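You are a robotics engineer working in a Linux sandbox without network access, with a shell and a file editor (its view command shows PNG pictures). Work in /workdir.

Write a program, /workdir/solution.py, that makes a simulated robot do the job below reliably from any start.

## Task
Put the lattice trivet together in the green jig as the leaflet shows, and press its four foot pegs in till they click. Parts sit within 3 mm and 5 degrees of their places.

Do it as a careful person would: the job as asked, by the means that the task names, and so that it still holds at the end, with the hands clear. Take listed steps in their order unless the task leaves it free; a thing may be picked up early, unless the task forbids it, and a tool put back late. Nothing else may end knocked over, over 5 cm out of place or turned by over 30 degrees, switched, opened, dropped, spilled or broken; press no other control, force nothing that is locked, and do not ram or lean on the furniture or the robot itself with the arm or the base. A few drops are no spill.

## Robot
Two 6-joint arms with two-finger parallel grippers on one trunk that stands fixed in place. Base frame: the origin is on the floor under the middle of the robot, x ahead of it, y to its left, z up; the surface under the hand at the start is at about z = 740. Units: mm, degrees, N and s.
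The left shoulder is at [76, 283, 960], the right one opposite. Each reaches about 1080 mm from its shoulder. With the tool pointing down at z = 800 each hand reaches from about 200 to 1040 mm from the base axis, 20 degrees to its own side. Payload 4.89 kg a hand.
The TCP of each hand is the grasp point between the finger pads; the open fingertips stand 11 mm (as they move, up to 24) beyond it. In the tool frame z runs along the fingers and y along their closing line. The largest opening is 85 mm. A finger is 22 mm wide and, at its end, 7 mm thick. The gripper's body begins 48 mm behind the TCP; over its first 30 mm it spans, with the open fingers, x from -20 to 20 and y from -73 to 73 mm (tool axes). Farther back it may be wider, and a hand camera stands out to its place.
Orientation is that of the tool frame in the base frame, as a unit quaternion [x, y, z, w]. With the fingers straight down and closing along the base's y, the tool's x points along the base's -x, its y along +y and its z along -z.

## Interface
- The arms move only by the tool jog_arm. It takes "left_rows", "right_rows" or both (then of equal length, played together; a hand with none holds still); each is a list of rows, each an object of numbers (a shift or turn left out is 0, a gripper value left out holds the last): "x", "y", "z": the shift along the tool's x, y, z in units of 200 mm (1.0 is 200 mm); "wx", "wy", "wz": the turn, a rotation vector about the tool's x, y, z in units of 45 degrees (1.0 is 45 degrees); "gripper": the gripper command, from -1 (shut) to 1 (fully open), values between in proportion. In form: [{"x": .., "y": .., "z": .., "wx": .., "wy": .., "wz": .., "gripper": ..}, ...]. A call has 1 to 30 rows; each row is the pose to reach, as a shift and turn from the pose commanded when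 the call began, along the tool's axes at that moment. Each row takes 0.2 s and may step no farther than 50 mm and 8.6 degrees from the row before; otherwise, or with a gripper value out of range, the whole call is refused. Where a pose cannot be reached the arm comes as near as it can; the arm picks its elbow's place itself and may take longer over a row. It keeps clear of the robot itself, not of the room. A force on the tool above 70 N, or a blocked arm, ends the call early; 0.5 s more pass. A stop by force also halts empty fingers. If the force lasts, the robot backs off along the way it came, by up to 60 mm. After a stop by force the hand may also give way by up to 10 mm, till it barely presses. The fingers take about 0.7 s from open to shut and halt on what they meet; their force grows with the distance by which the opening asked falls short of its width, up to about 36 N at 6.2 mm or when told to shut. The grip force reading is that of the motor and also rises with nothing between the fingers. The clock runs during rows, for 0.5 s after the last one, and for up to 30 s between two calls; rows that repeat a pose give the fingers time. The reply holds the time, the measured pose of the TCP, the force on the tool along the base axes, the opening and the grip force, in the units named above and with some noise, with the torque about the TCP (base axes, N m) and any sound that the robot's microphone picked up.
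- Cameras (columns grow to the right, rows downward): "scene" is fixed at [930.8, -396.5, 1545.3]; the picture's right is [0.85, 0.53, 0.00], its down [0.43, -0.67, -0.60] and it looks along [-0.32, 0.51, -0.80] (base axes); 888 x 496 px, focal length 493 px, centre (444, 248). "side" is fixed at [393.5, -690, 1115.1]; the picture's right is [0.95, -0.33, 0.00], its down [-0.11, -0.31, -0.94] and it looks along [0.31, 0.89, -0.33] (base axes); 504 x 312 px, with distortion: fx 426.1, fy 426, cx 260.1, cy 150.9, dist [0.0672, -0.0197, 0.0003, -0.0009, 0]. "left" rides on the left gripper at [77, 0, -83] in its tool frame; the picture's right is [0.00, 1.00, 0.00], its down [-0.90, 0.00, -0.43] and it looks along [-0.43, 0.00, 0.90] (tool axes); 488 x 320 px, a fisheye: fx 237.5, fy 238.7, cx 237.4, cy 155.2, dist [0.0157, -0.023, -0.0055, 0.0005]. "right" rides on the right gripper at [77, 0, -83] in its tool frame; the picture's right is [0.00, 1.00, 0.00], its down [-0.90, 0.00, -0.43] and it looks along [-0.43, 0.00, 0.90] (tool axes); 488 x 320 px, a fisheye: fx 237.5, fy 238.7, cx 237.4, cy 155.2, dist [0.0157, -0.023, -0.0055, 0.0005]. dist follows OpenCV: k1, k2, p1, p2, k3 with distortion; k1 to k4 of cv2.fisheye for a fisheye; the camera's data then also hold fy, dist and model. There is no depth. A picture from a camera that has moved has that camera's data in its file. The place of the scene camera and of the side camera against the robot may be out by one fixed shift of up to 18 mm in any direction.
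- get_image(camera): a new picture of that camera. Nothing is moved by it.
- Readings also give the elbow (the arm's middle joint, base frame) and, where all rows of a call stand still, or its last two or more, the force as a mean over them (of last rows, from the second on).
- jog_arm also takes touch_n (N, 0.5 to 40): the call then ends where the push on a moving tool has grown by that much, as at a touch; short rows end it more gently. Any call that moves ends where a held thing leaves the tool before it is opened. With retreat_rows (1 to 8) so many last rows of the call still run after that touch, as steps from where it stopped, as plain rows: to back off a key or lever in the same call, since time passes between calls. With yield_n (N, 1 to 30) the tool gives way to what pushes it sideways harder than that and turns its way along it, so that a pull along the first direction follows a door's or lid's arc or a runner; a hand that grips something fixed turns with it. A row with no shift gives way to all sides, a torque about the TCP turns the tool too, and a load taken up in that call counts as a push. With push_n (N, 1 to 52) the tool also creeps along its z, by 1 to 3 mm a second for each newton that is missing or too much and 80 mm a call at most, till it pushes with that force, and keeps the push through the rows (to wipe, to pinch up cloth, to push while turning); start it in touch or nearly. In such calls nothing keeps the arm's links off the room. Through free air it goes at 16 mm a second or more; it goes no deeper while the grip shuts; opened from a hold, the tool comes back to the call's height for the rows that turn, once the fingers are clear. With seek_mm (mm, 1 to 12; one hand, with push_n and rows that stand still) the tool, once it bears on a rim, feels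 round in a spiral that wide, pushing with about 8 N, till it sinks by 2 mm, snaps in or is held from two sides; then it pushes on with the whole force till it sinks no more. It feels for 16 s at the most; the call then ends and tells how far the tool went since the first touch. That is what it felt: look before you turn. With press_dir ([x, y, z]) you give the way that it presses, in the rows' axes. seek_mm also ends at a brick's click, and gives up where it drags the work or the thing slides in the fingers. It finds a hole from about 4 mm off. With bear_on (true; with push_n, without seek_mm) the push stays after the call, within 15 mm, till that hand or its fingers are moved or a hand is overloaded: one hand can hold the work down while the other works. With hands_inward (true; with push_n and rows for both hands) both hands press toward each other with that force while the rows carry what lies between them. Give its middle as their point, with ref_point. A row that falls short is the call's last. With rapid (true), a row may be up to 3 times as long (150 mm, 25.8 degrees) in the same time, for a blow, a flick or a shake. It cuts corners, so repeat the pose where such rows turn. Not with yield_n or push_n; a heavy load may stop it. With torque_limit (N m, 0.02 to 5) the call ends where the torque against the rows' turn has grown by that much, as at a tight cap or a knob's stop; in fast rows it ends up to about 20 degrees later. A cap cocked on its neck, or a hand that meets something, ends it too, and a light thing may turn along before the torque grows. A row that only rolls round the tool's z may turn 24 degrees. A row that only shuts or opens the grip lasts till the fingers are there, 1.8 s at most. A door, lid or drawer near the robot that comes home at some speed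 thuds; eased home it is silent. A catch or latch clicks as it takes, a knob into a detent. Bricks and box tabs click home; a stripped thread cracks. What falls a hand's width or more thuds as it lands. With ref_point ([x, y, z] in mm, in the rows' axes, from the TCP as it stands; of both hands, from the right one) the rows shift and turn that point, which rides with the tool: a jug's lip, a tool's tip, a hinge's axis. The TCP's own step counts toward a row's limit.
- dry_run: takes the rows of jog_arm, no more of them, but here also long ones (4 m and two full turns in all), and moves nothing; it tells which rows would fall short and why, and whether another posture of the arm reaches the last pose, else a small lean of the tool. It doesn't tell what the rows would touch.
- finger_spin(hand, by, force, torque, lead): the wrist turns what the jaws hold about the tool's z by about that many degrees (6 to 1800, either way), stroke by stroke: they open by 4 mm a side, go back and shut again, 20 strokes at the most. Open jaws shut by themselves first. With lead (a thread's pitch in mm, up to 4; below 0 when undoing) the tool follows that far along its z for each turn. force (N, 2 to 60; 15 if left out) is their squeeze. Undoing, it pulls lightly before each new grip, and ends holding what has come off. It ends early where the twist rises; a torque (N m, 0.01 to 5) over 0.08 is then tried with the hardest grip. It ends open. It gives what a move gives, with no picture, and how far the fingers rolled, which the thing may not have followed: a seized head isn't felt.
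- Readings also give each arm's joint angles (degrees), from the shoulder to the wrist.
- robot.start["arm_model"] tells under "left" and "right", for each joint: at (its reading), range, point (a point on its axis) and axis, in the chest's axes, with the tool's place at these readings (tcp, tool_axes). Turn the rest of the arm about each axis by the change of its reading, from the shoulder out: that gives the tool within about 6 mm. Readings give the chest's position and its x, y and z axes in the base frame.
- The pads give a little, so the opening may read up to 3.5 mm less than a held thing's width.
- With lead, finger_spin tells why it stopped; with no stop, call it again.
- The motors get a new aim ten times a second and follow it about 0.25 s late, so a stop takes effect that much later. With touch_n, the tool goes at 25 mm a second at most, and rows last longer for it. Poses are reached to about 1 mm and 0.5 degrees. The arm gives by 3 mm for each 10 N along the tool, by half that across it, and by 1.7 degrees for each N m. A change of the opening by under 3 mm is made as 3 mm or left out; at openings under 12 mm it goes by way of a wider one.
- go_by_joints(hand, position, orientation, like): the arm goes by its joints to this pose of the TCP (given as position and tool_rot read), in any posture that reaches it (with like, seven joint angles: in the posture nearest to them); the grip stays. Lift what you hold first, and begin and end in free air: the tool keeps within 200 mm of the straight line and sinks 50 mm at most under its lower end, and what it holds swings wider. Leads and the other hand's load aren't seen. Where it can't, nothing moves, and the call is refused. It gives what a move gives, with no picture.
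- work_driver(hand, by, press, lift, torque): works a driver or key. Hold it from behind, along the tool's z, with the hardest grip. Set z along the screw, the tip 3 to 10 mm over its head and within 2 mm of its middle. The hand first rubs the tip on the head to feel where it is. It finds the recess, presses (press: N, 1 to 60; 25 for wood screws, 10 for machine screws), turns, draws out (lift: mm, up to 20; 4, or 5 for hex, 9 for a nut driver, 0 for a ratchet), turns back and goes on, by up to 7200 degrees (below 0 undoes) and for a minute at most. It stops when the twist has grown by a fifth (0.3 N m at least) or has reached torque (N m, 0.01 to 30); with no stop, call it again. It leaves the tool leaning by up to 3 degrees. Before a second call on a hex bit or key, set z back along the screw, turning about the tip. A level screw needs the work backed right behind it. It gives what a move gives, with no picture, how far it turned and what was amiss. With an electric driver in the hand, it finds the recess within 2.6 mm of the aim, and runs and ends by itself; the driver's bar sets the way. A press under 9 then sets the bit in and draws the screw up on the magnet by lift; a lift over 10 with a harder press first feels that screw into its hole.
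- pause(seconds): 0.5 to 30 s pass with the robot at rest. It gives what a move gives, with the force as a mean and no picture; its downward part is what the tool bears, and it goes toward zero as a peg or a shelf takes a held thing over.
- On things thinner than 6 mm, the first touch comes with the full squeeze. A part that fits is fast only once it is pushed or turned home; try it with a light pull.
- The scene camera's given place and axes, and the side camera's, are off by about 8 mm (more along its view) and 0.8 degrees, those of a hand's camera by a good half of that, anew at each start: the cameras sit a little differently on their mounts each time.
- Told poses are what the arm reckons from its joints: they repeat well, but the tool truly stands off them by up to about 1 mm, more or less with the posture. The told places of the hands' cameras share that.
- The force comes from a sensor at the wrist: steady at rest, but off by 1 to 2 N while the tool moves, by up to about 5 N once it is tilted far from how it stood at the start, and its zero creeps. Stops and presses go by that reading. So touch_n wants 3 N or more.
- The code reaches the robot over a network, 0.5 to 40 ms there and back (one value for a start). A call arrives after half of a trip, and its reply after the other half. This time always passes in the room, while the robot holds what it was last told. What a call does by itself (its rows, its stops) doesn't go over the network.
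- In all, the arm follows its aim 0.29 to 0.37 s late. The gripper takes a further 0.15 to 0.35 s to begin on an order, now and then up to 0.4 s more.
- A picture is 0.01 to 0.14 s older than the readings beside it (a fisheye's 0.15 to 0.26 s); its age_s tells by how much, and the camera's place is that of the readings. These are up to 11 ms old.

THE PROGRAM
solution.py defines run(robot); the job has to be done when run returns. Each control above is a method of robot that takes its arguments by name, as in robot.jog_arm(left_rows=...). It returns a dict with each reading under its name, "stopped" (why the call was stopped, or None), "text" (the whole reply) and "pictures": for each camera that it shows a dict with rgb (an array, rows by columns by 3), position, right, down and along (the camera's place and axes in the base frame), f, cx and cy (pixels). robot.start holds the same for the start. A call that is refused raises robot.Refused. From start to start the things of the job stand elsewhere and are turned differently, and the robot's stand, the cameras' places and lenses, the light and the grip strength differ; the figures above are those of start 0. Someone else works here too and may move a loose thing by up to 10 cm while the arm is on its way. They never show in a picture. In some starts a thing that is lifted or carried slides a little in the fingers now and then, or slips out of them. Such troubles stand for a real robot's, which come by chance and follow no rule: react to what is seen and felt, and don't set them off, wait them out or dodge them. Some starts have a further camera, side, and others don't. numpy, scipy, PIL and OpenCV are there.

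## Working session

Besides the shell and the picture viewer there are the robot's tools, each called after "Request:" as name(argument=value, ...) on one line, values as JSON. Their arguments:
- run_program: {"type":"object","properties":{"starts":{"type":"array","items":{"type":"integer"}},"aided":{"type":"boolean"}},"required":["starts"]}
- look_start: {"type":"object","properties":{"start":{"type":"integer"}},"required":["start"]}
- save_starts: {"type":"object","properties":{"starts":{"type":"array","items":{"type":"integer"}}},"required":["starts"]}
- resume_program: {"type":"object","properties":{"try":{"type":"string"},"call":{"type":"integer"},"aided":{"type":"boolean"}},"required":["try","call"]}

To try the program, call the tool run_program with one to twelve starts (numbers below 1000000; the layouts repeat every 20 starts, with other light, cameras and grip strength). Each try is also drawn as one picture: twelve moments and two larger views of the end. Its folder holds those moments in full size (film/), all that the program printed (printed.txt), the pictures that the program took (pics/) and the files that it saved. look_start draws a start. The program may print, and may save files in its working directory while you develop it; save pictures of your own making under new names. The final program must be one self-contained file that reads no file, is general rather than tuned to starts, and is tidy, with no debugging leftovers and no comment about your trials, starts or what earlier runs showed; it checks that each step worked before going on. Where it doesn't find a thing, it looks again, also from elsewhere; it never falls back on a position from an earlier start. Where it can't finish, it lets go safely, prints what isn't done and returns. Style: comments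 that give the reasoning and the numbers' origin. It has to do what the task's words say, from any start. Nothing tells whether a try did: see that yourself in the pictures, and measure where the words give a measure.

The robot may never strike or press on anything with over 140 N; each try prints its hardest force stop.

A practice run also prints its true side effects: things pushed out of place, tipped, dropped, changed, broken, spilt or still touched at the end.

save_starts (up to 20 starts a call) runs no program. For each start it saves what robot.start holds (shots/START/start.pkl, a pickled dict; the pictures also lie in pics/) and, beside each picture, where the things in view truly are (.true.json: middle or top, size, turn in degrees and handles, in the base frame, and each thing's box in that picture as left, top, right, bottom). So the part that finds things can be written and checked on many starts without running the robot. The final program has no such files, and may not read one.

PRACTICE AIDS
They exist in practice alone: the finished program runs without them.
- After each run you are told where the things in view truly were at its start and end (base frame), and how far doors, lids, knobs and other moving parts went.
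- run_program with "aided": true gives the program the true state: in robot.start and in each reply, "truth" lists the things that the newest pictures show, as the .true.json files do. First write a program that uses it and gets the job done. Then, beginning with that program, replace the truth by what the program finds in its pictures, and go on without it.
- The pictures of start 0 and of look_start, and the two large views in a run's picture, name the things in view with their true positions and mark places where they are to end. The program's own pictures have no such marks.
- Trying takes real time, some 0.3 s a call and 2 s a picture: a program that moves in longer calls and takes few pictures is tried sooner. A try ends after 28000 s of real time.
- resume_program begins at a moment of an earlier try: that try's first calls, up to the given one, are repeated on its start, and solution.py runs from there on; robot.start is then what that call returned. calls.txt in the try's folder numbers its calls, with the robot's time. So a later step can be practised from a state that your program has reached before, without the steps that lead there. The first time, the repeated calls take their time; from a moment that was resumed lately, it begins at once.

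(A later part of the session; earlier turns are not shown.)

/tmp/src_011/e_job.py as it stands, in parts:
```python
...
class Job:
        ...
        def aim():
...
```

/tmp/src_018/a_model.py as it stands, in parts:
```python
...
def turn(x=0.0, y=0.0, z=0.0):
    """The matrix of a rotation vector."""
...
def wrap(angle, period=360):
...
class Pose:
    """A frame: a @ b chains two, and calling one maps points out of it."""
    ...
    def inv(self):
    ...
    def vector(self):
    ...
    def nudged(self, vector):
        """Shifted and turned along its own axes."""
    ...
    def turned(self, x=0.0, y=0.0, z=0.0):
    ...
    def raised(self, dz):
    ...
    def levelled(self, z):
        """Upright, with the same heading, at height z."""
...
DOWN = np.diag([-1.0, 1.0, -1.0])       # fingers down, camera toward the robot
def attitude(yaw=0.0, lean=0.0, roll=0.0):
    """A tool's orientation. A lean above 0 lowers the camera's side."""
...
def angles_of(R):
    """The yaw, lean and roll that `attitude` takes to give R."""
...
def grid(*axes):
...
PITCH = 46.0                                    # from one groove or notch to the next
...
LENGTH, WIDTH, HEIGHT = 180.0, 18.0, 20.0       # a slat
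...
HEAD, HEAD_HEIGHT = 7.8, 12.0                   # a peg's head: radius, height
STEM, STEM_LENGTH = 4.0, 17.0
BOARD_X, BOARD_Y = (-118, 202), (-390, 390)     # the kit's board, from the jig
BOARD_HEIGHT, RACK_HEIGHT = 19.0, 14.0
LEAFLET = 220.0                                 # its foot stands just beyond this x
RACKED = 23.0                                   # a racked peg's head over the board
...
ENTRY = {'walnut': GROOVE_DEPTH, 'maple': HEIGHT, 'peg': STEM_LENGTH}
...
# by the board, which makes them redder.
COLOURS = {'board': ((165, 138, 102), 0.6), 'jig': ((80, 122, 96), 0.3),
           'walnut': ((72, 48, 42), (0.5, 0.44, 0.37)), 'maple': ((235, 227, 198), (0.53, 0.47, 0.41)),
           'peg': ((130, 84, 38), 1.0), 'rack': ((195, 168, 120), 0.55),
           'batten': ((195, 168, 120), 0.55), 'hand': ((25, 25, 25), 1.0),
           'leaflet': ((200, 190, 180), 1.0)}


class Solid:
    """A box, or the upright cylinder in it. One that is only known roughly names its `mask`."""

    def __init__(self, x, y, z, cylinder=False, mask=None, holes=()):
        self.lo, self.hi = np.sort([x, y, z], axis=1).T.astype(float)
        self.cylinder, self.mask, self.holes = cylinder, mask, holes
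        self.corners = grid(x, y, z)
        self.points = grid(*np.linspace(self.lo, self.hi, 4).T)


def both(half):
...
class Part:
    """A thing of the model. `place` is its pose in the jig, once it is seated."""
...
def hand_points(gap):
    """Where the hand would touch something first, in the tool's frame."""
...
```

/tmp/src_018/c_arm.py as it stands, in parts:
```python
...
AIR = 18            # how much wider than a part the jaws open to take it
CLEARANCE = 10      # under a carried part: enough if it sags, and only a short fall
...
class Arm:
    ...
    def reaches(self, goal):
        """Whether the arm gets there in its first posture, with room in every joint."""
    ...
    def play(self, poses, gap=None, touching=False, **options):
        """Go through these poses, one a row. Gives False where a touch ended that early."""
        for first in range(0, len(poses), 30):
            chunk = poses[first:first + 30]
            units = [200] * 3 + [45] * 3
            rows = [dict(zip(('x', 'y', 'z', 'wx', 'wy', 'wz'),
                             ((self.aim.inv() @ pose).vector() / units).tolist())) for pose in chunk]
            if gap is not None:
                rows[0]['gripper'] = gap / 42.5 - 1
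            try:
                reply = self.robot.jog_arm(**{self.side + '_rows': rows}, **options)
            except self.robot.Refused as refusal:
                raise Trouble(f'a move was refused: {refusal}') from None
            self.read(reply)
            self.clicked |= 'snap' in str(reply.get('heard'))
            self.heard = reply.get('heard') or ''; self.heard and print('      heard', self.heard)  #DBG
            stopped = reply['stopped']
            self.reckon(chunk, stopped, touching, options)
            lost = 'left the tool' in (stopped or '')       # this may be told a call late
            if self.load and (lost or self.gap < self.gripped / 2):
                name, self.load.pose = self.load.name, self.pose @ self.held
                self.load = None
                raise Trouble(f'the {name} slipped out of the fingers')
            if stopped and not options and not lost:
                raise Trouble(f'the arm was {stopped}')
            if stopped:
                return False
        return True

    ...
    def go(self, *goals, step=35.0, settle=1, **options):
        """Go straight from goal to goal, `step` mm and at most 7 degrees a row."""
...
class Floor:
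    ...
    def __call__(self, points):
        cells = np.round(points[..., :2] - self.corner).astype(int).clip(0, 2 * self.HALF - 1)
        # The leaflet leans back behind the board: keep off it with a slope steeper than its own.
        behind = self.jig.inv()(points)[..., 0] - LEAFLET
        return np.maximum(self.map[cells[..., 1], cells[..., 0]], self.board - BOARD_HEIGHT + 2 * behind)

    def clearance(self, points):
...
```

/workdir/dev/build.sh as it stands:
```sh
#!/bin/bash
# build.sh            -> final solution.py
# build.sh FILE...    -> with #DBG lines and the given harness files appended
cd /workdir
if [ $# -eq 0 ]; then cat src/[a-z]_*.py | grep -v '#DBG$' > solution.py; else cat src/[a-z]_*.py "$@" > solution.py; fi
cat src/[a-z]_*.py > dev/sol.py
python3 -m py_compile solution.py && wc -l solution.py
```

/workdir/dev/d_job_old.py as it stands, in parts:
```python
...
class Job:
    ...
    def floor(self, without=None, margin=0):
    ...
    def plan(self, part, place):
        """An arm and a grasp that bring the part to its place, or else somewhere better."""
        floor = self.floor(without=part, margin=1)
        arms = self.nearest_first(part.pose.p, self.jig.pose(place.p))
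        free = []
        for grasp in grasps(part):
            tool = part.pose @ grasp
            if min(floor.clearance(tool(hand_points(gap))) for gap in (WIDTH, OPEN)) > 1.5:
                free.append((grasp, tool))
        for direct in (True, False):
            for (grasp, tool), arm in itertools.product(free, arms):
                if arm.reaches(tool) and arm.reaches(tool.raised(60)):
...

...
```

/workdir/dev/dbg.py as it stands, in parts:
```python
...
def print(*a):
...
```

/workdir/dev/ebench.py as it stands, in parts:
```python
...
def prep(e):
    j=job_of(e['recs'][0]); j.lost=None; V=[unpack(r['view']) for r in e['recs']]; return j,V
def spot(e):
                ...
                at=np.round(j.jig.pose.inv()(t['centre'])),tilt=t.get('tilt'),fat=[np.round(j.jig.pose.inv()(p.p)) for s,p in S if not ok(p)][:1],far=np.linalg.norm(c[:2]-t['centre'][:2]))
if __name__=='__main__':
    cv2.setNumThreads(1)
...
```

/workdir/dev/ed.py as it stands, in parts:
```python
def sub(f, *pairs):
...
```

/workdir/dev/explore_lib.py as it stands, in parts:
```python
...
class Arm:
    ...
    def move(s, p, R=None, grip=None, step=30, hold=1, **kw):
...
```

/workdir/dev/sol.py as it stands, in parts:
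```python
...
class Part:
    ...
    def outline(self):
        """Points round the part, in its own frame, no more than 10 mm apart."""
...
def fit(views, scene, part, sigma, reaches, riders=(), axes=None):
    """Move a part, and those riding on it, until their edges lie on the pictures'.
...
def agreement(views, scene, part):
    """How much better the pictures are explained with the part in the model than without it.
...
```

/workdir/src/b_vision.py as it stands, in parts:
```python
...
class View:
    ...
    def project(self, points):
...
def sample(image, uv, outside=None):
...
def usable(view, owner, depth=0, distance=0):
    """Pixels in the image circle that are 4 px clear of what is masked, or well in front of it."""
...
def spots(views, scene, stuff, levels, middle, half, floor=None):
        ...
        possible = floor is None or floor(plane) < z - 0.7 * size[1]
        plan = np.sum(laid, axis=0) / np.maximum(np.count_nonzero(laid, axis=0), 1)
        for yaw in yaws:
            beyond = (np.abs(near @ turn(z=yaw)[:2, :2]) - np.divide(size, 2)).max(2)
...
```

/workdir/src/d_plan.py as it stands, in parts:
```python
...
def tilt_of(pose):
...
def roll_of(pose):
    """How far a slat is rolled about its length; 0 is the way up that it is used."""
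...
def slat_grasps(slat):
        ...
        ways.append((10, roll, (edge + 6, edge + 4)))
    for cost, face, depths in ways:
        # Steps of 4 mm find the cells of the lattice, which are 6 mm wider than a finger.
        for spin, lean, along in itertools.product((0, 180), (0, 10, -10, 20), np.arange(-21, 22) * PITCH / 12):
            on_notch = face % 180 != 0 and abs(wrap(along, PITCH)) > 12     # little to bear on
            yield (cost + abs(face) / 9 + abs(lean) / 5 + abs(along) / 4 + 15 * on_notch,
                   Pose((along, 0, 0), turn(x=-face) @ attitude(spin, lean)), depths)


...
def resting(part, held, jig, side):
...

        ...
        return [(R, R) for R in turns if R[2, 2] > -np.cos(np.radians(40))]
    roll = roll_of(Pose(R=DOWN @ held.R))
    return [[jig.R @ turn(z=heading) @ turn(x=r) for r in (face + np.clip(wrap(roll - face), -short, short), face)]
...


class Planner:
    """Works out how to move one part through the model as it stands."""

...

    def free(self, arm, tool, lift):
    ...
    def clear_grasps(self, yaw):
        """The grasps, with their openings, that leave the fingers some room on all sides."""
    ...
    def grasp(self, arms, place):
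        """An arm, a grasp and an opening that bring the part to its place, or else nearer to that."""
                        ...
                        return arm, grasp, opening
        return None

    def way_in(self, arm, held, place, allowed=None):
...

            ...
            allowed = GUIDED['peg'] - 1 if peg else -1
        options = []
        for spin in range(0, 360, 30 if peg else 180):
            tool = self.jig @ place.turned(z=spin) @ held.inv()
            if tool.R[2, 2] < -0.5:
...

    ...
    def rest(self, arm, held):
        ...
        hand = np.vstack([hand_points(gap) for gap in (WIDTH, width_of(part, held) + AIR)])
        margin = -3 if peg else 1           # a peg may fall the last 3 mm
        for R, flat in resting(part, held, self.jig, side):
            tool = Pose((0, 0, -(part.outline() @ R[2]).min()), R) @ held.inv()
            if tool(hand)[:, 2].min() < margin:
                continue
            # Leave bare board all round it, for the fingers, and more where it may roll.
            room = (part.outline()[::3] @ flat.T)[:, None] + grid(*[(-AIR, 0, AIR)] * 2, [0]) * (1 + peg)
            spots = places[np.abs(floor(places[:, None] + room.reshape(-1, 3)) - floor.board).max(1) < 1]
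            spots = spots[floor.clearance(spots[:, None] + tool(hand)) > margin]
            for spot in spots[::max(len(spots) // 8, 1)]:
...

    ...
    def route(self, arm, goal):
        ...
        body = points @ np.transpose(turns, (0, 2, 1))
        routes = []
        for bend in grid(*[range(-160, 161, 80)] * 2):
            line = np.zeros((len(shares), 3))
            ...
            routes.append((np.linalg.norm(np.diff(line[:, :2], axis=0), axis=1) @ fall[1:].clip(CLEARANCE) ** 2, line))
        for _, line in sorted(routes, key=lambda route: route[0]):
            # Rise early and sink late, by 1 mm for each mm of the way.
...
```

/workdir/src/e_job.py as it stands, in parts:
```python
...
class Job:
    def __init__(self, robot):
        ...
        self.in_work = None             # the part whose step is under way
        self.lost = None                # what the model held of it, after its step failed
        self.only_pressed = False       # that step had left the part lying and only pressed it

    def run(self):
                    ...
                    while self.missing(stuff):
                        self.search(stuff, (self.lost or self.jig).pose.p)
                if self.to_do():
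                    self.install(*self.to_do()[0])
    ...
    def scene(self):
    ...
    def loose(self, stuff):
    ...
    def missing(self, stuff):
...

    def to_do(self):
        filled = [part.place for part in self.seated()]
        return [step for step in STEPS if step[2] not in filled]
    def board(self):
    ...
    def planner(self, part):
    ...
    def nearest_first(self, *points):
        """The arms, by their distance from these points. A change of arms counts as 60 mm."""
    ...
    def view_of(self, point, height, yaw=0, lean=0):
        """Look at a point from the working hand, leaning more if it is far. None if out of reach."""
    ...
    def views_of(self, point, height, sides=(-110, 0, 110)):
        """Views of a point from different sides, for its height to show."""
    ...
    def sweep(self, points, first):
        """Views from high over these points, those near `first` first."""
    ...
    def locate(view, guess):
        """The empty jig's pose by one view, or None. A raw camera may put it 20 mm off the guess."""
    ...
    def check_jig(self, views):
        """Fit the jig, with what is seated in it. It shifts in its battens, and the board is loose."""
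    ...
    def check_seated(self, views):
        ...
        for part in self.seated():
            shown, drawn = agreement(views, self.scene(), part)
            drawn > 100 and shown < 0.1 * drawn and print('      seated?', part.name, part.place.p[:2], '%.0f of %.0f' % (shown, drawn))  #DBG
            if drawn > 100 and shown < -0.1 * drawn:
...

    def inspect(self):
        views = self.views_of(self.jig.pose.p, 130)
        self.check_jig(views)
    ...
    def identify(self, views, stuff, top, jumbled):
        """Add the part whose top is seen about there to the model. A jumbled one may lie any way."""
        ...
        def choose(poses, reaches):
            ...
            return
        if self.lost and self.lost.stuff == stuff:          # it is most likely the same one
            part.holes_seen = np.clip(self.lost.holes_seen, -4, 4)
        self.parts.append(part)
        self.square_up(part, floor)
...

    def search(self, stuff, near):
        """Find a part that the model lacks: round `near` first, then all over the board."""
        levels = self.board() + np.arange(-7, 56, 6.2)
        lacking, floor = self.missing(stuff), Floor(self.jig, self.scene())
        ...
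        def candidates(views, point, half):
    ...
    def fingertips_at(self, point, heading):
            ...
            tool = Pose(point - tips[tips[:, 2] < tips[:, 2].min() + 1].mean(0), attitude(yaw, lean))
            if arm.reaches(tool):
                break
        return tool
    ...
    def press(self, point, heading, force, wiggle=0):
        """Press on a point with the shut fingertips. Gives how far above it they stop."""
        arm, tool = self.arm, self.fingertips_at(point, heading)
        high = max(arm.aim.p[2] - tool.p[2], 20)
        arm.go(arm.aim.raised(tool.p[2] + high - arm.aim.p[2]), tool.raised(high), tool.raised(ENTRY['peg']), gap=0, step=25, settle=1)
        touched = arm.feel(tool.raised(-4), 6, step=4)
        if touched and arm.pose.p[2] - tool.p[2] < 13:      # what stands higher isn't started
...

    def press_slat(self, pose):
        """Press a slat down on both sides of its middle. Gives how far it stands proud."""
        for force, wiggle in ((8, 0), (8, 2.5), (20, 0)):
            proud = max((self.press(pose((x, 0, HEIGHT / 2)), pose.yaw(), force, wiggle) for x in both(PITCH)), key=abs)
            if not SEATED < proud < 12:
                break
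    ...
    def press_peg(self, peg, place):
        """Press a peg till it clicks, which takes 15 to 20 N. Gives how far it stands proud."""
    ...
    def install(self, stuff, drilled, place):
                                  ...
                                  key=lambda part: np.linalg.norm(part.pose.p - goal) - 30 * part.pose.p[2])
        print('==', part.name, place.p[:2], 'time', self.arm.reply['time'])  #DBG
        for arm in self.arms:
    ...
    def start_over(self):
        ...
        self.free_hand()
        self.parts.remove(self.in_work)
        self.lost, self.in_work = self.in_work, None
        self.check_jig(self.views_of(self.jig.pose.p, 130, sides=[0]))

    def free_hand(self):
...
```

```bash
cd /workdir/dev; python3 - <<'EOF'
from ed import sub
sub('e_job.py', """        self.lost = None                # what the model held of it, after its step failed
""", """        self.lost = []                  # parts taken out of the model, to be found anew
""",
"""                        self.search(stuff, (self.lost or self.jig).pose.p)
""", """                        self.search(stuff)
""",
"""    def to_do(self):
""", """    def forget(self, part):
        self.parts.remove(part)
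        self.lost.append(part)

    def to_do(self):
""",
"""    def inspect(self):
""", """    def check_loose(self, views):
        \"\"\"A falling part may have pushed others: follow those, and forget any that is gone.\"\"\"
        for part in [part for part in self.parts if not part.place]:
            before, (shown, drawn) = part.pose, agreement(views, self.scene(), part)
            if drawn < 100:
                continue
            support = fit(views, self.scene(), part, (6, 6, 0, 0, 0, 4), (10, 4, 2), axes=np.eye(3))
            now = agreement(views, self.scene(), part)[0]
            print('      loose', part.name, '%.2f %.0f -> %.0f of %.0f' % (support, shown, now, drawn), part.pose.p - before.p)  #DBG
            if support < 0.5 or now < max(shown, 0) + 0.08 * drawn:
                part.pose = before
                if shown < -0.1 * drawn:
                    self.forget(part)

    def inspect(self):
""",
"""        if self.lost and self.lost.stuff == stuff:          # it is most likely the same one
            part.holes_seen = np.clip(self.lost.holes_seen, -4, 4)
""", """        lost = [other for other in self.lost if other.stuff == stuff]
        if lost:                            # it is most likely the nearest of those
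            same = min(lost, key=lambda other: np.linalg.norm(other.pose.p - part.pose.p))
            self.lost.remove(same)
            part.holes_seen = np.clip(same.holes_seen, -4, 4)
""",
"""    def search(self, stuff, near):
        \"\"\"Find a part that the model lacks: round `near` first, then all over the board.\"\"\"
""", """    def search(self, stuff):
        \"\"\"Find a part that the model lacks: where it was lost first, then all over the board.\"\"\"
        near = next((part for part in self.lost if part.stuff == stuff), self.jig).pose.p
""",
"""        self.parts.remove(self.in_work)
        self.lost, self.in_work = self.in_work, None
        self.check_jig(self.views_of(self.jig.pose.p, 130, sides=[0]))
""", """        part, self.in_work = self.in_work, None
        self.forget(part)
        self.check_jig(self.views_of(self.jig.pose.p, 130, sides=[0]))
        self.check_loose(self.views_of(part.pose.p, 130, sides=[0]))
""")
EOF
./build.sh dev/dbg.py; sed -i 's/j.lost=None/j.lost=[]/' *.py; python3 episodes.py | head -1
cat > lbench.py <<'EOF'
from ebench import *
def one(e):
    j,V=prep(e); v=V[len(V)//2]; out=[]
    T=[t for r in e['recs'] for t in r['view']['truth']]
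    def err(p):
        me=p.pose.p-(p.pose.R[:,2]*8.5 if p.stuff=='peg' else 0); c=[np.linalg.norm((me-t['centre'])[:2]) for t in T if p.stuff in t['name']]
        return min(c+[999])
    L=[(p,p.pose,err(p)) for p in j.parts if not p.place]
    j.check_loose([v])
    for p,b,e0 in L:
        if p in j.lost: out.append(('gone',e['name'],p.stuff,round(e0,1)))
        elif p.pose is not b: out.append(('moved',e['name'],p.stuff,round(e0,1),round(err(p),1)))
        elif 4<e0<40: out.append(('stale',e['name'],p.stuff,round(e0,1)))
    return out
if __name__=='__main__':
    cv2.setNumThreads(1)
    with mp.Pool(2) as P: out=sum(P.map(one,E,1),[])
    for k in ('gone','moved','stale'):
        s=[o[1:] for o in out if o[0]==k]; print(k,len(s),' '.join('%s/%s/%s'%(o[0].replace('_start','-'),o[1][0],'>'.join(map(str,o[2:]))) for o in s[:60]))
EOF
OMP_NUM_THREADS=1 timeout 575 python3 lbench.py
```

```text
1798 solution.py
280 {'walnut': 99, 'maple': 138, 'peg': 43}
gone 5 010-22:24/m/0.7 013-78:185/m/23.9 013-82:25/w/108.7 016-112:97/p/0.5 016-112:105/p/0.5
moved 103 011-45:41/p/0.5>2.5 011-45:41/p/0.9>3.1 011-50:42/p/0.3>1.9 011-50:50/p/0.9>2.3 011-51:49/p/0.6>0.6 011-52:38/p/1.6>0.8 012-64:34/p/1.3>2.6 012-64:34/p/0.5>2.2 012-64:34/p/2.0>1.4 012-64:34/p/2.0>1.4 012-65:47/p/0.4>2.1 012-68:28/p/0.6>0.9 013-72:41/p/0.2>1.4 013-72:62/p/0.2>2.6 013-73:28/p/2.5>0.3 013-73:51/p/0.2>2.9 013-73:51/p/0.2>3.0 013-74:19/m/1.0>3.8 013-74:24/w/0.2>2.8 013-74:24/w/0.2>2.9 013-74:35/p/1.8>2.3 013-74:41/p/1.4>1.5 013-74:53/p/1.4>1.9 013-74:53/p/1.8>1.7 013-75:54/m/15.5>1.1 013-77:37/p/0.8>1.2 013-78:156/m/3.7>0.8 013-78:185/m/3.7>1.1 013-78:185/p/1.3>1.2 013-78:191/m/3.7>0.7 013-78:191/m/23.9>24.4 013-78:209/m/3.7>2.2 013-79:31/m/1.4>0.4 013-80:31/p/0.5>2.0 016-110:34/p/0.8>0.9 016-110:34/p/0.1>1.9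 016-110:34/p/0.6>2.0 016-111:34/m/0.4>2.4 016-111:42/p/1.0>0.4 016-111:42/m/4.7>1.0 016-112:19/p/0.8>2.0 016-112:97/p/0.8>1.6 016-113:28/p/1.2>1.7 016-113:40/p/0.8>3.5 016-113:40/p/0.2>2.7 016-113:46/p/0.2>1.3 016-113:46/p/1.2>1.4 016-113:46/p/0.3>1.0 016-114:50/p/1.0>2.3 016-114:73/p/1.0>1.5 016-115:22/p/1.2>0.9 016-115:22/p/1.2>1.6 016-115:39/m/3.0>2.1 016-115:39/p/2.8>0.9 016-115:72/p/3.1>2.2 016-115:89/p/3.1>1.4 016-115:108/m/0.5>2.8 016-116:81/p/0.5>1.5 016-116:81/p/0.1>1.3 016-116:98/p/0.1>1.8
stale 14 011-40:23/w/4.1 011-40:23/w/4.5 011-40:23/p/4.6 011-40:23/p/4.9 013-72:22/m/6.0 013-75:46/m/15.5 013-78:209/m/23.9 016-118:27/w/30.9 016-118:33/w/30.9 017-129:25/m/4.5 017-129:37/m/4.5 017-129:57/m/4.5 017-129:63/m/4.5 017-129:67/m/4.5
```

```bash
cd /workdir/dev; python3 - <<'EOF'
from ed import sub
sub('e_job.py', ("    def check_loose(self, views):", "    def inspect(self):"), '''    def check_loose(self, views):
        """A falling part may have pushed other slats: follow those, and forget any that is gone."""
        for slat in self.loose('walnut') + self.loose('maple'):
            before, (shown, drawn) = slat.pose, agreement(views, self.scene(), slat)
            if drawn < 1000:                # under a third of it is in view
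                continue
            support = fit(views, self.scene(), slat, (6, 6, 0, 0, 0, 4), (10, 4, 2), axes=np.eye(3))
            better = agreement(views, self.scene(), slat)[0] > max(shown, 0) + 0.08 * drawn
            moved = np.abs(slat.pose(slat.outline()) - before(slat.outline())).max() > 3    # the view's error
            (better and moved or shown < 0) and print('      loose', slat.name, '%.2f %.0f of %.0f' % (support, shown, drawn), better, slat.pose.p - before.p)  #DBG
            if not (support > 0.5 and better and moved):
                slat.pose = before
                if shown < -0.1 * drawn:
                    self.forget(slat)

''')
EOF
./build.sh dev/dbg.py; OMP_NUM_THREADS=1 timeout 575 python3 lbench.py; grep -n "loose\|identify\|^==\|again" ../runs/016_start118/log.txt | sed -n 13,32p | cut -c1-140
```

```text
1799 solution.py
gone 1 013-82:25/w/108.7
moved 12 013-74:19/m/1.0>3.8 013-74:24/w/0.2>2.9 013-75:54/m/15.5>1.1 013-78:156/m/3.7>0.8 013-78:185/m/3.7>1.1 013-78:191/m/3.7>0.7 013-78:209/m/3.7>2.2 013-79:31/m/1.4>0.4 016-111:34/m/0.4>2.4 016-111:42/m/4.7>1.0 016-115:39/m/3.0>2.1 017-135:31/m/0.4>2.6
stale 18 011-40:23/w/4.1 011-40:23/w/4.5 011-40:23/p/4.6 011-40:23/p/4.9 013-72:22/m/6.0 013-75:46/m/15.5 013-78:185/m/23.9 013-78:191/m/23.9 013-78:209/m/23.9 016-118:27/w/30.9 016-118:33/w/30.9 017-129:19/m/4.5 017-129:25/m/4.5 017-129:37/m/4.5 017-129:45/m/4.5 017-129:57/m/4.5 017-129:63/m/4.5 017-129:67/m/4.5
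43:== drilled walnut slat [-69.   0.] time 73.5
46:the drilled walnut slat is not where it was; trying again
57:    identify walnut 0.47 652/3278 @[ -1. 270.  -3.] tilt 178 err [  1.  -30.9  -0.3] tt 0 roll 178 None
58:== drilled walnut slat [-69.   0.] time 125.4
64:the drilled walnut slat slipped out of the fingers; trying again
71:    identify walnut 0.98 2328/3361 @[-70.   0.   6.] tilt 11 err [-0.2  0.3 -0.3] tt 11 roll 11 1.305960370823235
72:== drilled walnut slat [-69.   0.] time 167.4
82:tumbled; trying again
89:    identify walnut 0.91 2260/3431 @[-68.   0.   8.] tilt 20 err [-0.3 -0.4 -0.6] tt 21 roll 20 1.4019525212042387
90:== drilled walnut slat [-69.   0.] time 215.0
107:== drilled walnut slat [69.  0.] time 261.1
110:the drilled walnut slat is not where it was; trying again
117:    identify walnut 0.89 1750/3447 @[ -1. 300.  -2.] tilt 1 err [-0.4 -0.5  0.5] tt 0 roll 1 1.067576233676776
118:== drilled walnut slat [69.  0.] time 288.0
125:tumbled; trying again
132:    identify walnut 0.91 1767/3445 @[ 13. 276.  -2.] tilt 1 err [-0.5 -0.1  0.6] tt 0 roll 1 1.1343081659858616
133:== drilled walnut slat [69.  0.] time 331.6
139:the drilled walnut slat slipped out of the fingers; trying again
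146:    identify walnut 0.85 2063/3332 @[69. 27.  8.] tilt 3 err [-0.4 -0.1  0.1] tt 2 roll 2 1.3053352919640413
147:== drilled walnut slat [69.  0.] time 375.7
```

```bash
cd /workdir; dev/build.sh; awk 'length>104{print FILENAME":"FNR": "length}' src/*.py | wc -l; for f in src/*.py; do grep -v '#DBG$' $f | awk -v f=$f 'length>104{print $0}'; done; python3 -m pyflakes solution.py 2>&1 | head; python3 -m pycodestyle --max-line-length=110 solution.py 2>&1 | head -5
```

```text
1745 solution.py
46
        return slope - 0.7 * grey * (slope * grey).sum(2, keepdims=True) / (grey * grey).sum(2, keepdims=True)
            return np.concatenate([((view.project(pose(points)) - goal) * normal).sum(1) - x[6] * brighter
        weight = (usable(view, owner) * np.median(depth[owner == 0]) ** 2 / view.focal.prod()).astype(np.float32)
            inner, outer = (np.log(row[ok] + 2).mean() for row, ok in zip(sample(cut.rgb.mean(2), uv), clear))
            rows = [Pose(self.aim.p + turn(z=50 * i)[:, 0] * r, self.aim.R) for i, r in enumerate(radii)] + rows[:2]
        return np.maximum(self.map[cells[..., 1], cells[..., 0]], self.board - BOARD_HEIGHT + 2 * behind)
        for spin, lean, along in itertools.product((0, 180), (0, 10, -10, 20), np.arange(-21, 22) * PITCH / 12):
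        yield abs(lean) / 10 + 3 * camera_low + abs(corner) / 6, Pose(R[:, 0] * corner, R), (5, 2, -1, -3)
        turns = [attitude(yaw, lean) @ held.R for yaw in range(-120, 121, 30) for lean in range(-55, 56, 5)]
    return [[jig.R @ turn(z=heading) @ turn(x=r) for r in (face + np.clip(wrap(roll - face), -short, short), face)]
                lift = CLEARANCE - self.wide_floor.clearance(np.r_[give(hand), take(hand), slat(self.part.outline())])
                if self.free(arm, give.raised(lift), 50) and self.free(arm.partner, take.raised(lift), 50):
            room = (part.outline()[::3] @ flat.T)[:, None] + grid(*[(-AIR, 0, AIR)] * 2, [0]) * (1 + peg)
            spots = places[np.abs(floor(places[:, None] + room.reshape(-1, 3)) - floor.board).max(1) < 1]
            stays_up = self.floor(core[11] + far * way) >= min(self.floor(core[11]), self.floor.board) - 1
            line[:, :2] = start.p[:2] + shares[:, None] * (goal.p - start.p)[:2] + np.outer(2 * shares * (1 - shares), bend)
            routes.append((np.linalg.norm(np.diff(line[:, :2], axis=0), axis=1) @ fall[1:].clip(CLEARANCE) ** 2, line))
                for _, pose in spots([view], [], 'jig', [level], pose.p[:2], (220, 220))[:1] if view else ():
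        x = least_squares(misses, np.r_[np.zeros(6), jig.pose.p, jig.pose.yaw()], loss='soft_l1', f_scale=0.3).x
            moved = np.abs(slat.pose(slat.outline()) - before(slat.outline())).max() > 3    # the view's error
            guesses = [top.raised(-HEIGHT / 2).turned(x=roll) for roll in range(-180, 180, 45 if jumbled else 90)]
                              for along in (0, -PITCH / 2, PITCH / 2) for roll in (0, 90, 180, -90)], (6, 3, 2))
        views = [self.view_of(self.jig.pose((x, side * y, 0)), 150) for x, y in ((-10, 245), (120, 260), (160, 80))]
            for score, top in spots(views, self.scene(), stuff, [self.board() + height], middle, (260, 260)):
            found = spots(views, self.scene(), stuff, levels, point[:2], (half, half), floor) if views else []
        later = (top.p for point, view in self.sweep(board, near) for top in candidates([view], point, 250))
            plan = self.planner(part).grasp(self.nearest_first(part.pose.p, self.jig.pose(place.p)), place)
            guesses = [(1 - 0.004 * np.abs(v).sum(), Pose(grasped.p + axes @ v[:3], turn(*axes @ v[3:]) @ grasped.R))
        yaw = min(heading + np.array([-180, 0, 180]), key=lambda yaw: abs(yaw - angles_of(arm.aim.R)[0] / 2))
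        self.arm.go(Pose(self.arm.aim.p + shift, tool.R), step=4, push_n=4, press_dir=(-tool.R[2]).tolist())
        arm.go(arm.aim.raised(tool.p[2] + high - arm.aim.p[2]), tool.raised(high), tool.raised(ENTRY['peg']), gap=0, step=25, settle=1)
            proud = max((self.press(pose((x, 0, HEIGHT / 2)), pose.yaw(), force, wiggle) for x in both(PITCH)), key=abs)
        return np.hypot(*off.p[:2]) < 2.5 and abs(wrap(off.yaw(), 180)) < 1.5 and tilt_of(off) < 8 and off.p[2] < 4
                                  key=lambda part: np.linalg.norm(part.pose.p - goal) - 30 * part.pose.p[2])
        proud = self.press_peg(part, place) if stuff == 'peg' else self.press_slat(self.jig.pose @ place)
python3.13: No module named pyflakes
python3.13: No module named pycodestyle
```

```bash
cd /workdir; cp -r src /tmp/src_019; for f in src/*.py; do grep -n '' $f | grep -v '#DBG$' | awk -v f=${f:4:1} '{s=$0; sub(/^[0-9]+:/,"",s); if(length(s)>100 && length(s)<=104) print f":"$0}'; done; sed -n '/^def hit/,/^    for index, part/p' src/b_vision.py
```

```text
a:143:           'walnut': ((72, 48, 42), (0.5, 0.44, 0.37)), 'maple': ((235, 227, 198), (0.53, 0.47, 0.41)),
b:13:        u, _, vt = np.linalg.svd(np.array([picture[k] for k in ('right', 'down', 'along')], float).T)
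b:144:    edge = (power > 6) & no_corner & usable(view, owner, depth, distance / 20) & (whose < len(wanted))
b:243:             'maple': ((blue - red - wide - 0.1) / 0.05, (red + 0.36) / 0.05, (light + 0.55) / 0.15),
b:282:            score = cv2.filter2D(plan.astype(np.float32), -1, kernel, borderType=cv2.BORDER_CONSTANT)
c:68:                             ((self.aim.inv() @ pose).vector() / units).tolist())) for pose in chunk]
c:205:        return Pose(pose.p, turn(*np.cross(pose.R[:, 0], (0, 0, pitch))) @ pose.R).raised(middles.max())
c:208:        """Whether the wrist keeps from leaning out over the board's ends, where a wall may stand."""
d:50:            yield 20 + 20 * abs(R[2, 1]), Pose((0, 0, -HEAD_HEIGHT / 2 - STEM_LENGTH + 4), R), (5, 2)
d:130:        """An arm, a grasp and an opening that bring the part to its place, or else nearer to that."""
d:132:        for use, options in zip(uses, itertools.tee(self.clear_grasps(angles_of(arms[0].aim.R)[0]), 3)):
d:222:        """Tool poses that carry the load to a goal, low over the model, so that a slip is a short fall.
e:125:        """Look at a point from the working hand, leaning more if it is far. None if out of reach."""
e:172:        """The empty jig's pose by one view, or None. A raw camera may put it 20 mm off the guess."""
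e:212:        """Fit the jig, with what is seated in it. It shifts in its battens, and the board is loose."""
e:235:        """What is seated but doesn't show in its place counts as loose, and its step is done anew."""
e:266:        """Add the part whose top is seen about there to the model. A jumbled one may lie any way."""
e:287:        if jumbled and stuff != 'peg':      # its long edges may have caught on, a notch or a face off
e:304:        """Add what the views show of a slat's holes. Of each wood, the likeliest two are drilled."""
e:326:            self.racks.append(Part('rack', Pose((*pose.p[:2], ground + RACK_HEIGHT), self.jig.pose.R)))
e:337:        for stuff, height in (('walnut', HEIGHT), ('maple', HEIGHT), ('peg', RACKED + HEAD_HEIGHT / 2)):
e:340:                if score > 0.4 and BOARD_X[0] < x < BOARD_X[1] and side * y > 0 and self.missing(stuff):
e:441:        # A peg is dark in the hand's shadow, so little of its outline may show even where all is well.
e:478:        """Lower the held part into its place. Where it stops on a rim, feel round, then look again."""
e:541:        """The tool pose that sets the shut fingertips on a point, their long side along `heading`."""
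e:546:            tool = Pose(point - tips[tips[:, 2] < tips[:, 2].min() + 1].mean(0), attitude(yaw, lean))
e:608:            return np.hypot(*off((0, 0, -STEM_LENGTH))[:2]) < 4 and tilt_of(off) < 15 and off.p[2] < 14
e:622:        """One step of the leaflet, with the nearest part of that kind, or one that lies on others."""
e:642:        """After a failed step: empty the hand, and forget where the part lies, to look for it anew."""
def hit(solid, eye, rays):
    """Where rays enter a solid: how far, whether at all, and through which axis's face."""
    with np.errstate(divide='ignore', invalid='ignore'):
        slabs = [(np.float32(lo - e) / d, np.float32(hi - e) / d)
                 for lo, hi, e, d in zip(solid.lo, solid.hi, eye, rays)]
        near, far = [np.minimum(*t) for t in slabs], [np.maximum(*t) for t in slabs]
        if solid.cylinder:
            a, b = rays[0] ** 2 + rays[1] ** 2, eye[0] * rays[0] + eye[1] * rays[1]
            root = np.sqrt(b * b - a * (eye[0] ** 2 + eye[1] ** 2 - solid.hi[0] ** 2))
            near[0] = near[1] = (-b - root) / a
            far[0] = far[1] = (-b + root) / a
        t = np.maximum(np.maximum(near[0], near[1]), near[2])
        met = (t < np.minimum(np.minimum(far[0], far[1]), far[2])) & (t > 0)
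    return t, met, np.where(t == near[2], 2, np.where(t == near[1], 1, 0))


def draw(view, parts):
    """The model as this view should show it; at twice the size, its depth and owners."""
    h, w = view.fine_rays.shape[:2]
    depth, owner = np.full((h, w), 2000, np.float32), np.full((h, w), NOBODY, np.int32)
    colour = np.tile(np.float32(COLOURS['board'][0]), (h, w, 1))
    for index, part in enumerate(parts + view.hand):
```

```bash
cd /workdir/dev; python3 - <<'EOF'
from ed import sub
sub('a_model.py', ("COLOURS = {'board'", "class Solid"), """COLOURS = {'board': ((165, 138, 102), 0.6),
           'jig': ((80, 122, 96), 0.3),
           'walnut': ((72, 48, 42), (0.5, 0.44, 0.37)),
           'maple': ((235, 227, 198), (0.53, 0.47, 0.41)),
           'peg': ((130, 84, 38), 1.0),
           'rack': ((195, 168, 120), 0.55),
           'batten': ((195, 168, 120), 0.55),
           'hand': ((25, 25, 25), 1.0),
           'leaflet': ((200, 190, 180), 1.0)}


""")
sub('b_vision.py',
"""        u, _, vt = np.linalg.svd(np.array([picture[k] for k in ('right', 'down', 'along')], float).T)
""", """        axes = np.array([picture[k] for k in ('right', 'down', 'along')], float).T
        u, _, vt = np.linalg.svd(axes)      # they are told rounded, so square them up
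""",
"""    edge = (power > 6) & no_corner & usable(view, owner, depth, distance / 20) & (whose < len(wanted))
""", """    edge = (power > 6) & no_corner & (whose < len(wanted))
    edge &= usable(view, owner, depth, distance / 20)
""",
"""        return slope - 0.7 * grey * (slope * grey).sum(2, keepdims=True) / (grey * grey).sum(2, keepdims=True)
""", """        grey /= np.linalg.norm(grey, axis=2, keepdims=True)
        return slope - 0.7 * grey * (slope * grey).sum(2, keepdims=True)
""",
"""            return np.concatenate([((view.project(pose(points)) - goal) * normal).sum(1) - x[6] * brighter
                                   for view, points, normal, goal, brighter in edges])
""", """            return np.concatenate([
                ((view.project(pose(points)) - goal) * normal).sum(1) - x[6] * brighter
                for view, points, normal, goal, brighter in edges])
""",
"""             'maple': ((blue - red - wide - 0.1) / 0.05, (red + 0.36) / 0.05, (light + 0.55) / 0.15),
""", """             'maple': ((blue - red - wide - 0.1) / 0.05, (red + 0.36) / 0.05,
                       (light + 0.55) / 0.15),
""",
"""        plan = np.sum(laid, axis=0) / np.maximum(np.count_nonzero(laid, axis=0), 1)
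""", """        plan = np.float32(np.sum(laid, axis=0) / np.maximum(np.count_nonzero(laid, axis=0), 1))
""",
"cv2.filter2D(plan.astype(np.float32), -1", "cv2.filter2D(plan, -1",
"""        weight = (usable(view, owner) * np.median(depth[owner == 0]) ** 2 / view.focal.prod()).astype(np.float32)
""", """        pixel_area = np.median(depth[owner == 0]) ** 2 / view.focal.prod()
        weight = np.float32(usable(view, owner) * pixel_area)
""",
"""            inner, outer = (np.log(row[ok] + 2).mean() for row, ok in zip(sample(cut.rgb.mean(2), uv), clear))
""", """            light = np.log(sample(cut.rgb.mean(2), uv) + 2)
            inner, outer = (row[ok].mean() for row, ok in zip(light, clear))
""")
sub('c_arm.py',
("""            units = [200] * 3 + [45] * 3""", "            if gap is not None:"),
"""            moves = [(self.aim.inv() @ pose).vector() / ([200] * 3 + [45] * 3) for pose in chunk]
            rows = [dict(zip(('x', 'y', 'z', 'wx', 'wy', 'wz'), move.tolist())) for move in moves]
""",
"""            rows = [Pose(self.aim.p + turn(z=50 * i)[:, 0] * r, self.aim.R) for i, r in enumerate(radii)] + rows[:2]
""", """            rows = [Pose(self.aim.p + turn(z=50 * i)[:, 0] * radius, self.aim.R)
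                    for i, radius in enumerate(radii)] + rows[:2]
""",
"""        behind = self.jig.inv()(points)[..., 0] - LEAFLET
        return np.maximum(self.map[cells[..., 1], cells[..., 0]], self.board - BOARD_HEIGHT + 2 * behind)
""", """        leaflet = self.board - BOARD_HEIGHT + 2 * (self.jig.inv()(points)[..., 0] - LEAFLET)
        return np.maximum(self.map[cells[..., 1], cells[..., 0]], leaflet)
""",
"""        return Pose(pose.p, turn(*np.cross(pose.R[:, 0], (0, 0, pitch))) @ pose.R).raised(middles.max())
""", """        pitched = turn(*np.cross(pose.R[:, 0], (0, 0, pitch))) @ pose.R
        return Pose(pose.p, pitched).raised(middles.max())
""",
"Whether the wrist keeps from leaning out over the board's ends, where a wall may stand.", "Whether the wrist doesn't lean out over the board's ends, where a wall may stand.")
sub('d_plan.py',
"""    for cost, face, depths in ways:
        # Steps of 4 mm find the cells of the lattice, which are 6 mm wider than a finger.
        for spin, lean, along in itertools.product((0, 180), (0, 10, -10, 20), np.arange(-21, 22) * PITCH / 12):
""", """    # Steps of 4 mm find the cells of the lattice, which are 6 mm wider than a finger.
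    steps = np.arange(-21, 22) * PITCH / 12
    for cost, face, depths in ways:
        for spin, lean, along in itertools.product((0, 180), (0, 10, -10, 20), steps):
""",
"""        yield abs(lean) / 10 + 3 * camera_low + abs(corner) / 6, Pose(R[:, 0] * corner, R), (5, 2, -1, -3)
""", """        cost = abs(lean) / 10 + 3 * camera_low + abs(corner) / 6
        yield cost, Pose(R[:, 0] * corner, R), (5, 2, -1, -3)
""",
"""            yield 20 + 20 * abs(R[2, 1]), Pose((0, 0, -HEAD_HEIGHT / 2 - STEM_LENGTH + 4), R), (5, 2)
""", """            near_tip = 0, 0, 4 - HEAD_HEIGHT / 2 - STEM_LENGTH
            yield 20 + 20 * abs(R[2, 1]), Pose(near_tip, R), (5, 2)
""",
"""        turns = [attitude(yaw, lean) @ held.R for yaw in range(-120, 121, 30) for lean in range(-55, 56, 5)]
""", """        turns = [attitude(yaw, lean) @ held.R
                 for yaw in range(-120, 121, 30) for lean in range(-55, 56, 5)]
""",
("    roll = roll_of(Pose(R=DOWN @ held.R))", "class Planner"), """    roll, ways = roll_of(Pose(R=DOWN @ held.R)), []
    for face, short, heading in itertools.product((0, 90, -90, 180), (0, 14, 28), (90, -90, 0, 180)):
        off, along = wrap(roll - face), jig.R @ turn(z=heading)
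        if abs(off) < 58:
            ways.append((along @ turn(x=face + np.clip(off, -short, short)), along @ turn(x=face)))
    return ways


""",
"An arm, a grasp and an opening that bring the part to its place, or else nearer to that.", "An arm, grasp and opening that bring the part to its place, or else nearer to that.",
"""        for use, options in zip(uses, itertools.tee(self.clear_grasps(angles_of(arms[0].aim.R)[0]), 3)):
""", """        clear = self.clear_grasps(angles_of(arms[0].aim.R)[0])
        for use, options in zip(uses, itertools.tee(clear, len(uses))):
""",
("                lift = CLEARANCE - self.wide_floor.clearance(np.r_[give", "        return None"),
"""                points = np.r_[give(hand), take(hand), slat(self.part.outline())]
                lift = CLEARANCE - self.wide_floor.clearance(points)
                give, take = give.raised(lift), take.raised(lift)
                if self.free(arm, give, 50) and self.free(arm.partner, take, 50):
                    return give, take
""",
("            # Leave bare board all round it", "            spots = spots[floor.clearance"),
"""            room = ((part.outline()[::3] @ flat.T)[:, None] + margins).reshape(-1, 3)
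            spots = places[np.abs(floor(places[:, None] + room) - floor.board).max(1) < 1]
""",
"""        margin = -3 if peg else 1           # a peg may fall the last 3 mm
""", """        under_hand = -3 if peg else 1       # a peg may fall the last 3 mm
        # Leave bare board all round it, for the fingers, and more where it may roll.
        margins = grid((-AIR, 0, AIR), (-AIR, 0, AIR), [0]) * (2 if peg else 1)
""",
"tool(hand)[:, 2].min() < margin:", "tool(hand)[:, 2].min() < under_hand:",
"+ tool(hand)) > margin]", "+ tool(hand)) > under_hand]",
"""        options = []
        for way, far in itertools.product(ways, range(30, 91, 15)):
""", """        lowest = min(self.floor(core[11]), self.floor.board) - 1        # not off the board
        options = []
        for way, far in itertools.product(ways, range(30, 91, 15)):
""",
"""            stays_up = self.floor(core[11] + far * way) >= min(self.floor(core[11]), self.floor.board) - 1
            if stays_up and self.wide_floor.clearance(swept).min() > 0:
""", """            if self.floor(swept[-1, 11]) >= lowest and self.wide_floor.clearance(swept).min() > 0:
""",
"Tool poses that carry the load to a goal, low over the model, so that a slip is a short fall.", "Tool poses that carry the load low over the model, so that a slip is a short fall.",
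("        routes = []\n        for bend", "        for _, line in sorted"), """        straight = start.p[:2] + np.outer(shares, (goal.p - start.p)[:2])
        routes = []
        for bend in grid(*[range(-160, 161, 80)] * 2):
            line = np.zeros((len(shares), 3))
            line[:, :2] = straight + np.outer(2 * shares * (1 - shares), bend)
            line[:, 2] = CLEARANCE - self.wide_floor.clearance(body + line[:, None])
            fall = line[:, 2] + body[:, :, 2].min(1) - self.floor.board
            steps = np.linalg.norm(np.diff(line[:, :2], axis=0), axis=1)
            routes.append((steps @ fall[1:].clip(CLEARANCE) ** 2, line))
""")
sub('e_job.py',
"Look at a point from the working hand, leaning more if it is far. None if out of reach.", "The working hand's view of a point, leaning more if it is far. None if out of reach.",
"""                for _, pose in spots([view], [], 'jig', [level], pose.p[:2], (220, 220))[:1] if view else ():
                    pose = self.locate(view, pose)
                    if pose:
                        self.jig = Part('jig', pose.levelled(pose.p[2]))
                        return
""", """                closer = view and spots([view], [], 'jig', [level], pose.p[:2], (220, 220))
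                pose = closer and self.locate(view, closer[0][1])
                if pose:
                    self.jig = Part('jig', pose.levelled(pose.p[2]))
                    return
""",
"The empty jig's pose by one view, or None. A raw camera may put it 20 mm off the guess.", "The empty jig's pose by one view, or None. A raw camera may be 20 mm off the guess.",
"""        x = least_squares(misses, np.r_[np.zeros(6), jig.pose.p, jig.pose.yaw()], loss='soft_l1', f_scale=0.3).x
""", """        guess = np.r_[np.zeros(6), jig.pose.p, jig.pose.yaw()]
        x = least_squares(misses, guess, loss='soft_l1', f_scale=0.3).x
""",
"Fit the jig, with what is seated in it. It shifts in its battens, and the board is loose.", "Fit the jig with what is seated in it. It has some play, and the board is loose.",
"What is seated but doesn't show in its place counts as loose, and its step is done anew.", "What doesn't show in its seat counts as loose, and its step is done anew.",
"""            moved = np.abs(slat.pose(slat.outline()) - before(slat.outline())).max() > 3    # the view's error
""", """            # One view is true to 3 mm.
            moved = np.abs(slat.pose(slat.outline()) - before(slat.outline())).max() > 3
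""",
"Add the part whose top is seen about there to the model. A jumbled one may lie any way.", "Model the part whose top is seen about there. A jumbled one may lie any way.",
"""            guesses = [top.raised(-HEIGHT / 2).turned(x=roll) for roll in range(-180, 180, 45 if jumbled else 90)]
            sigma = 8, 6, 2, 1, 0.5, 4
""", """            rolls, sigma = range(-180, 180, 45 if jumbled else 90), (8, 6, 2, 1, 0.5, 4)
            guesses = [top.raised(-HEIGHT / 2).turned(x=roll) for roll in rolls]
""",
("        if jumbled and stuff != 'peg':      # its long", "        shown, drawn = agreement(views, self.scene(), part)\n        print('    identify'"),
"""        if jumbled and stuff != 'peg':      # its long edges may fit, but a notch or a face off
            others = grid((0, -PITCH / 2, PITCH / 2), [0], [0], (0, 90, 180, -90), [0], [0])
            support = choose([part.pose.nudged(other) for other in others], (6, 3, 2))
""",
"Add what the views show of a slat's holes. Of each wood, the likeliest two are drilled.", "Add what the views show of a slat's holes. The likeliest two of a wood are drilled.",
"""            self.racks.append(Part('rack', Pose((*pose.p[:2], ground + RACK_HEIGHT), self.jig.pose.R)))
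""", """            rack = Pose((*pose.p[:2], ground + RACK_HEIGHT), self.jig.pose.R)
            self.racks.append(Part('rack', rack))
""",
("        views = [self.view_of(self.jig.pose((x, side * y, 0)), 150)", "    def search("),
"""        points = self.jig.pose([(-10, side * 245, 0), (120, side * 260, 0), (160, side * 80, 0)])
        views = list(filter(None, [self.view_of(point, 150) for point in points]))
        middle = self.jig.pose((np.mean(BOARD_X), side * BOARD_Y[1] / 2, 0))[:2]
        for stuff in ENTRY:
            level = self.board() + (RACKED + HEAD_HEIGHT / 2 if stuff == 'peg' else HEIGHT)
            for score, top in spots(views, self.scene(), stuff, [level], middle, (260, 260)):
                x, y, _ = self.jig.pose.inv()(top.p)
                on_this_half = BOARD_X[0] < x < BOARD_X[1] and side * y > 0
                if score > 0.4 and on_this_half and self.missing(stuff):
                    self.identify(views, stuff, top, jumbled=False)

""",
"""            found = spots(views, self.scene(), stuff, levels, point[:2], (half, half), floor) if views else []
""", """            found = views and spots(views, self.scene(), stuff, levels, point[:2], [half] * 2, floor)
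""",
"""        later = (top.p for point, view in self.sweep(board, near) for top in candidates([view], point, 250))
""", """        later = (top.p for point, view in self.sweep(board, near)
                 for top in candidates([view], point, 250))
""",
"""            plan = self.planner(part).grasp(self.nearest_first(part.pose.p, self.jig.pose(place.p)), place)
""", """            arms = self.nearest_first(part.pose.p, self.jig.pose(place.p))
            plan = self.planner(part).grasp(arms, place)
""",
"""            guesses = [(1 - 0.004 * np.abs(v).sum(), Pose(grasped.p + axes @ v[:3], turn(*axes @ v[3:]) @ grasped.R))
                       for v in shifts]
""", """            guesses = [(1 - 0.004 * np.abs(v).sum(),
                        Pose(grasped.p + axes @ v[:3], turn(*axes @ v[3:]) @ grasped.R))
                       for v in shifts]
""",
"# A peg is dark in the hand's shadow, so little of its outline may show even where all is well.", "# A peg is dark in the hand's shadow, so little of its outline may show though all is well.",
"Lower the held part into its place. Where it stops on a rim, feel round, then look again.", "Lower the held part into its place. If it stops on a rim, feel round and look again.",
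"The tool pose that sets the shut fingertips on a point, their long side along `heading`.", "The tool pose that sets the shut fingertips on a point, lengthwise along `heading`.",
("        yaw = min(heading + np.array", "            if arm.reaches(tool):\n                break"),
"""        # Of the two ways round, take the one nearer to both the present yaw and none.
        handy = angles_of(arm.aim.R)[0] / 2
        yaw = min((heading - 180, heading, heading + 180), key=lambda yaw: abs(yaw - handy))
        for lean in (0, 10, 20):
            R = attitude(yaw, lean)
            tips = hand_points(0) @ R.T
            tool = Pose(point - tips[tips[:, 2] < tips[:, 2].min() + 1].mean(0), R)
""",
"""        self.arm.go(Pose(self.arm.aim.p + shift, tool.R), step=4, push_n=4, press_dir=(-tool.R[2]).tolist())
""", """        self.arm.go(Pose(self.arm.aim.p + shift, tool.R), step=4,
                    push_n=4, press_dir=(-tool.R[2]).tolist())
""",
"""        high = max(arm.aim.p[2] - tool.p[2], 20)
        arm.go(arm.aim.raised(tool.p[2] + high - arm.aim.p[2]), tool.raised(high), tool.raised(ENTRY['peg']), gap=0, step=25, settle=1)
""", """        high = max(arm.aim.p[2], tool.p[2] + 20)
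        over = [pose.raised(high - pose.p[2]) for pose in (arm.aim, tool)]
        arm.go(*over, tool.raised(ENTRY['peg']), gap=0, step=25)
""",
"""        for force, wiggle in ((8, 0), (8, 2.5), (20, 0)):
            proud = max((self.press(pose((x, 0, HEIGHT / 2)), pose.yaw(), force, wiggle) for x in both(PITCH)), key=abs)
""", """        points = pose([(x, 0, HEIGHT / 2) for x in both(PITCH)])
        for force, wiggle in ((8, 0), (8, 2.5), (20, 0)):
            proud = max((self.press(point, pose.yaw(), force, wiggle) for point in points), key=abs)
""",
"""            return np.hypot(*off((0, 0, -STEM_LENGTH))[:2]) < 4 and tilt_of(off) < 15 and off.p[2] < 14
        return np.hypot(*off.p[:2]) < 2.5 and abs(wrap(off.yaw(), 180)) < 1.5 and tilt_of(off) < 8 and off.p[2] < 4
""", """            in_line = np.hypot(*off((0, 0, -STEM_LENGTH))[:2]) < STEM
            return in_line and tilt_of(off) < 15 and off.p[2] < 14
        in_line = np.hypot(*off.p[:2]) < 2.5 and abs(wrap(off.yaw(), 180)) < 1.5
        return in_line and tilt_of(off) < 8 and off.p[2] < 4
""",
("        \"\"\"One step of the leaflet", "        print('==', part.name"), """        \"\"\"One step of the leaflet, with the nearest such part, or one that lies on others.\"\"\"
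        goal = self.jig.pose(place.p)
        parts = [part for part in self.loose(stuff) if part.drilled == drilled]
        part = min(parts, key=lambda part: np.linalg.norm(part.pose.p - goal) - 30 * part.pose.p[2])
        self.in_work = part
""",
"""        proud = self.press_peg(part, place) if stuff == 'peg' else self.press_slat(self.jig.pose @ place)
""", """        proud = self.press_peg(part, place) if stuff == 'peg' else self.press_slat(place)
""",
"""    def press_slat(self, pose):
        \"\"\"Press a slat down on both sides of its middle. Gives how far it stands proud.\"\"\"
""", """    def press_slat(self, place):
        \"\"\"Press a slat down on both sides of its middle. Gives how far it stands proud.\"\"\"
        pose = self.jig.pose @ place
""",
"After a failed step: empty the hand, and forget where the part lies, to look for it anew.", "After a failed step: empty the hand, forget where the part lies, and look round.")
EOF
./build.sh; awk 'length>100{print FNR": "$0}' ../solution.py
```

```text
1787 solution.py
956:     for face, short, heading in itertools.product((0, 90, -90, 180), (0, 14, 28), (90, -90, 0, 180)):
1458:             found = views and spots(views, self.scene(), stuff, levels, point[:2], [half] * 2, floor)
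```

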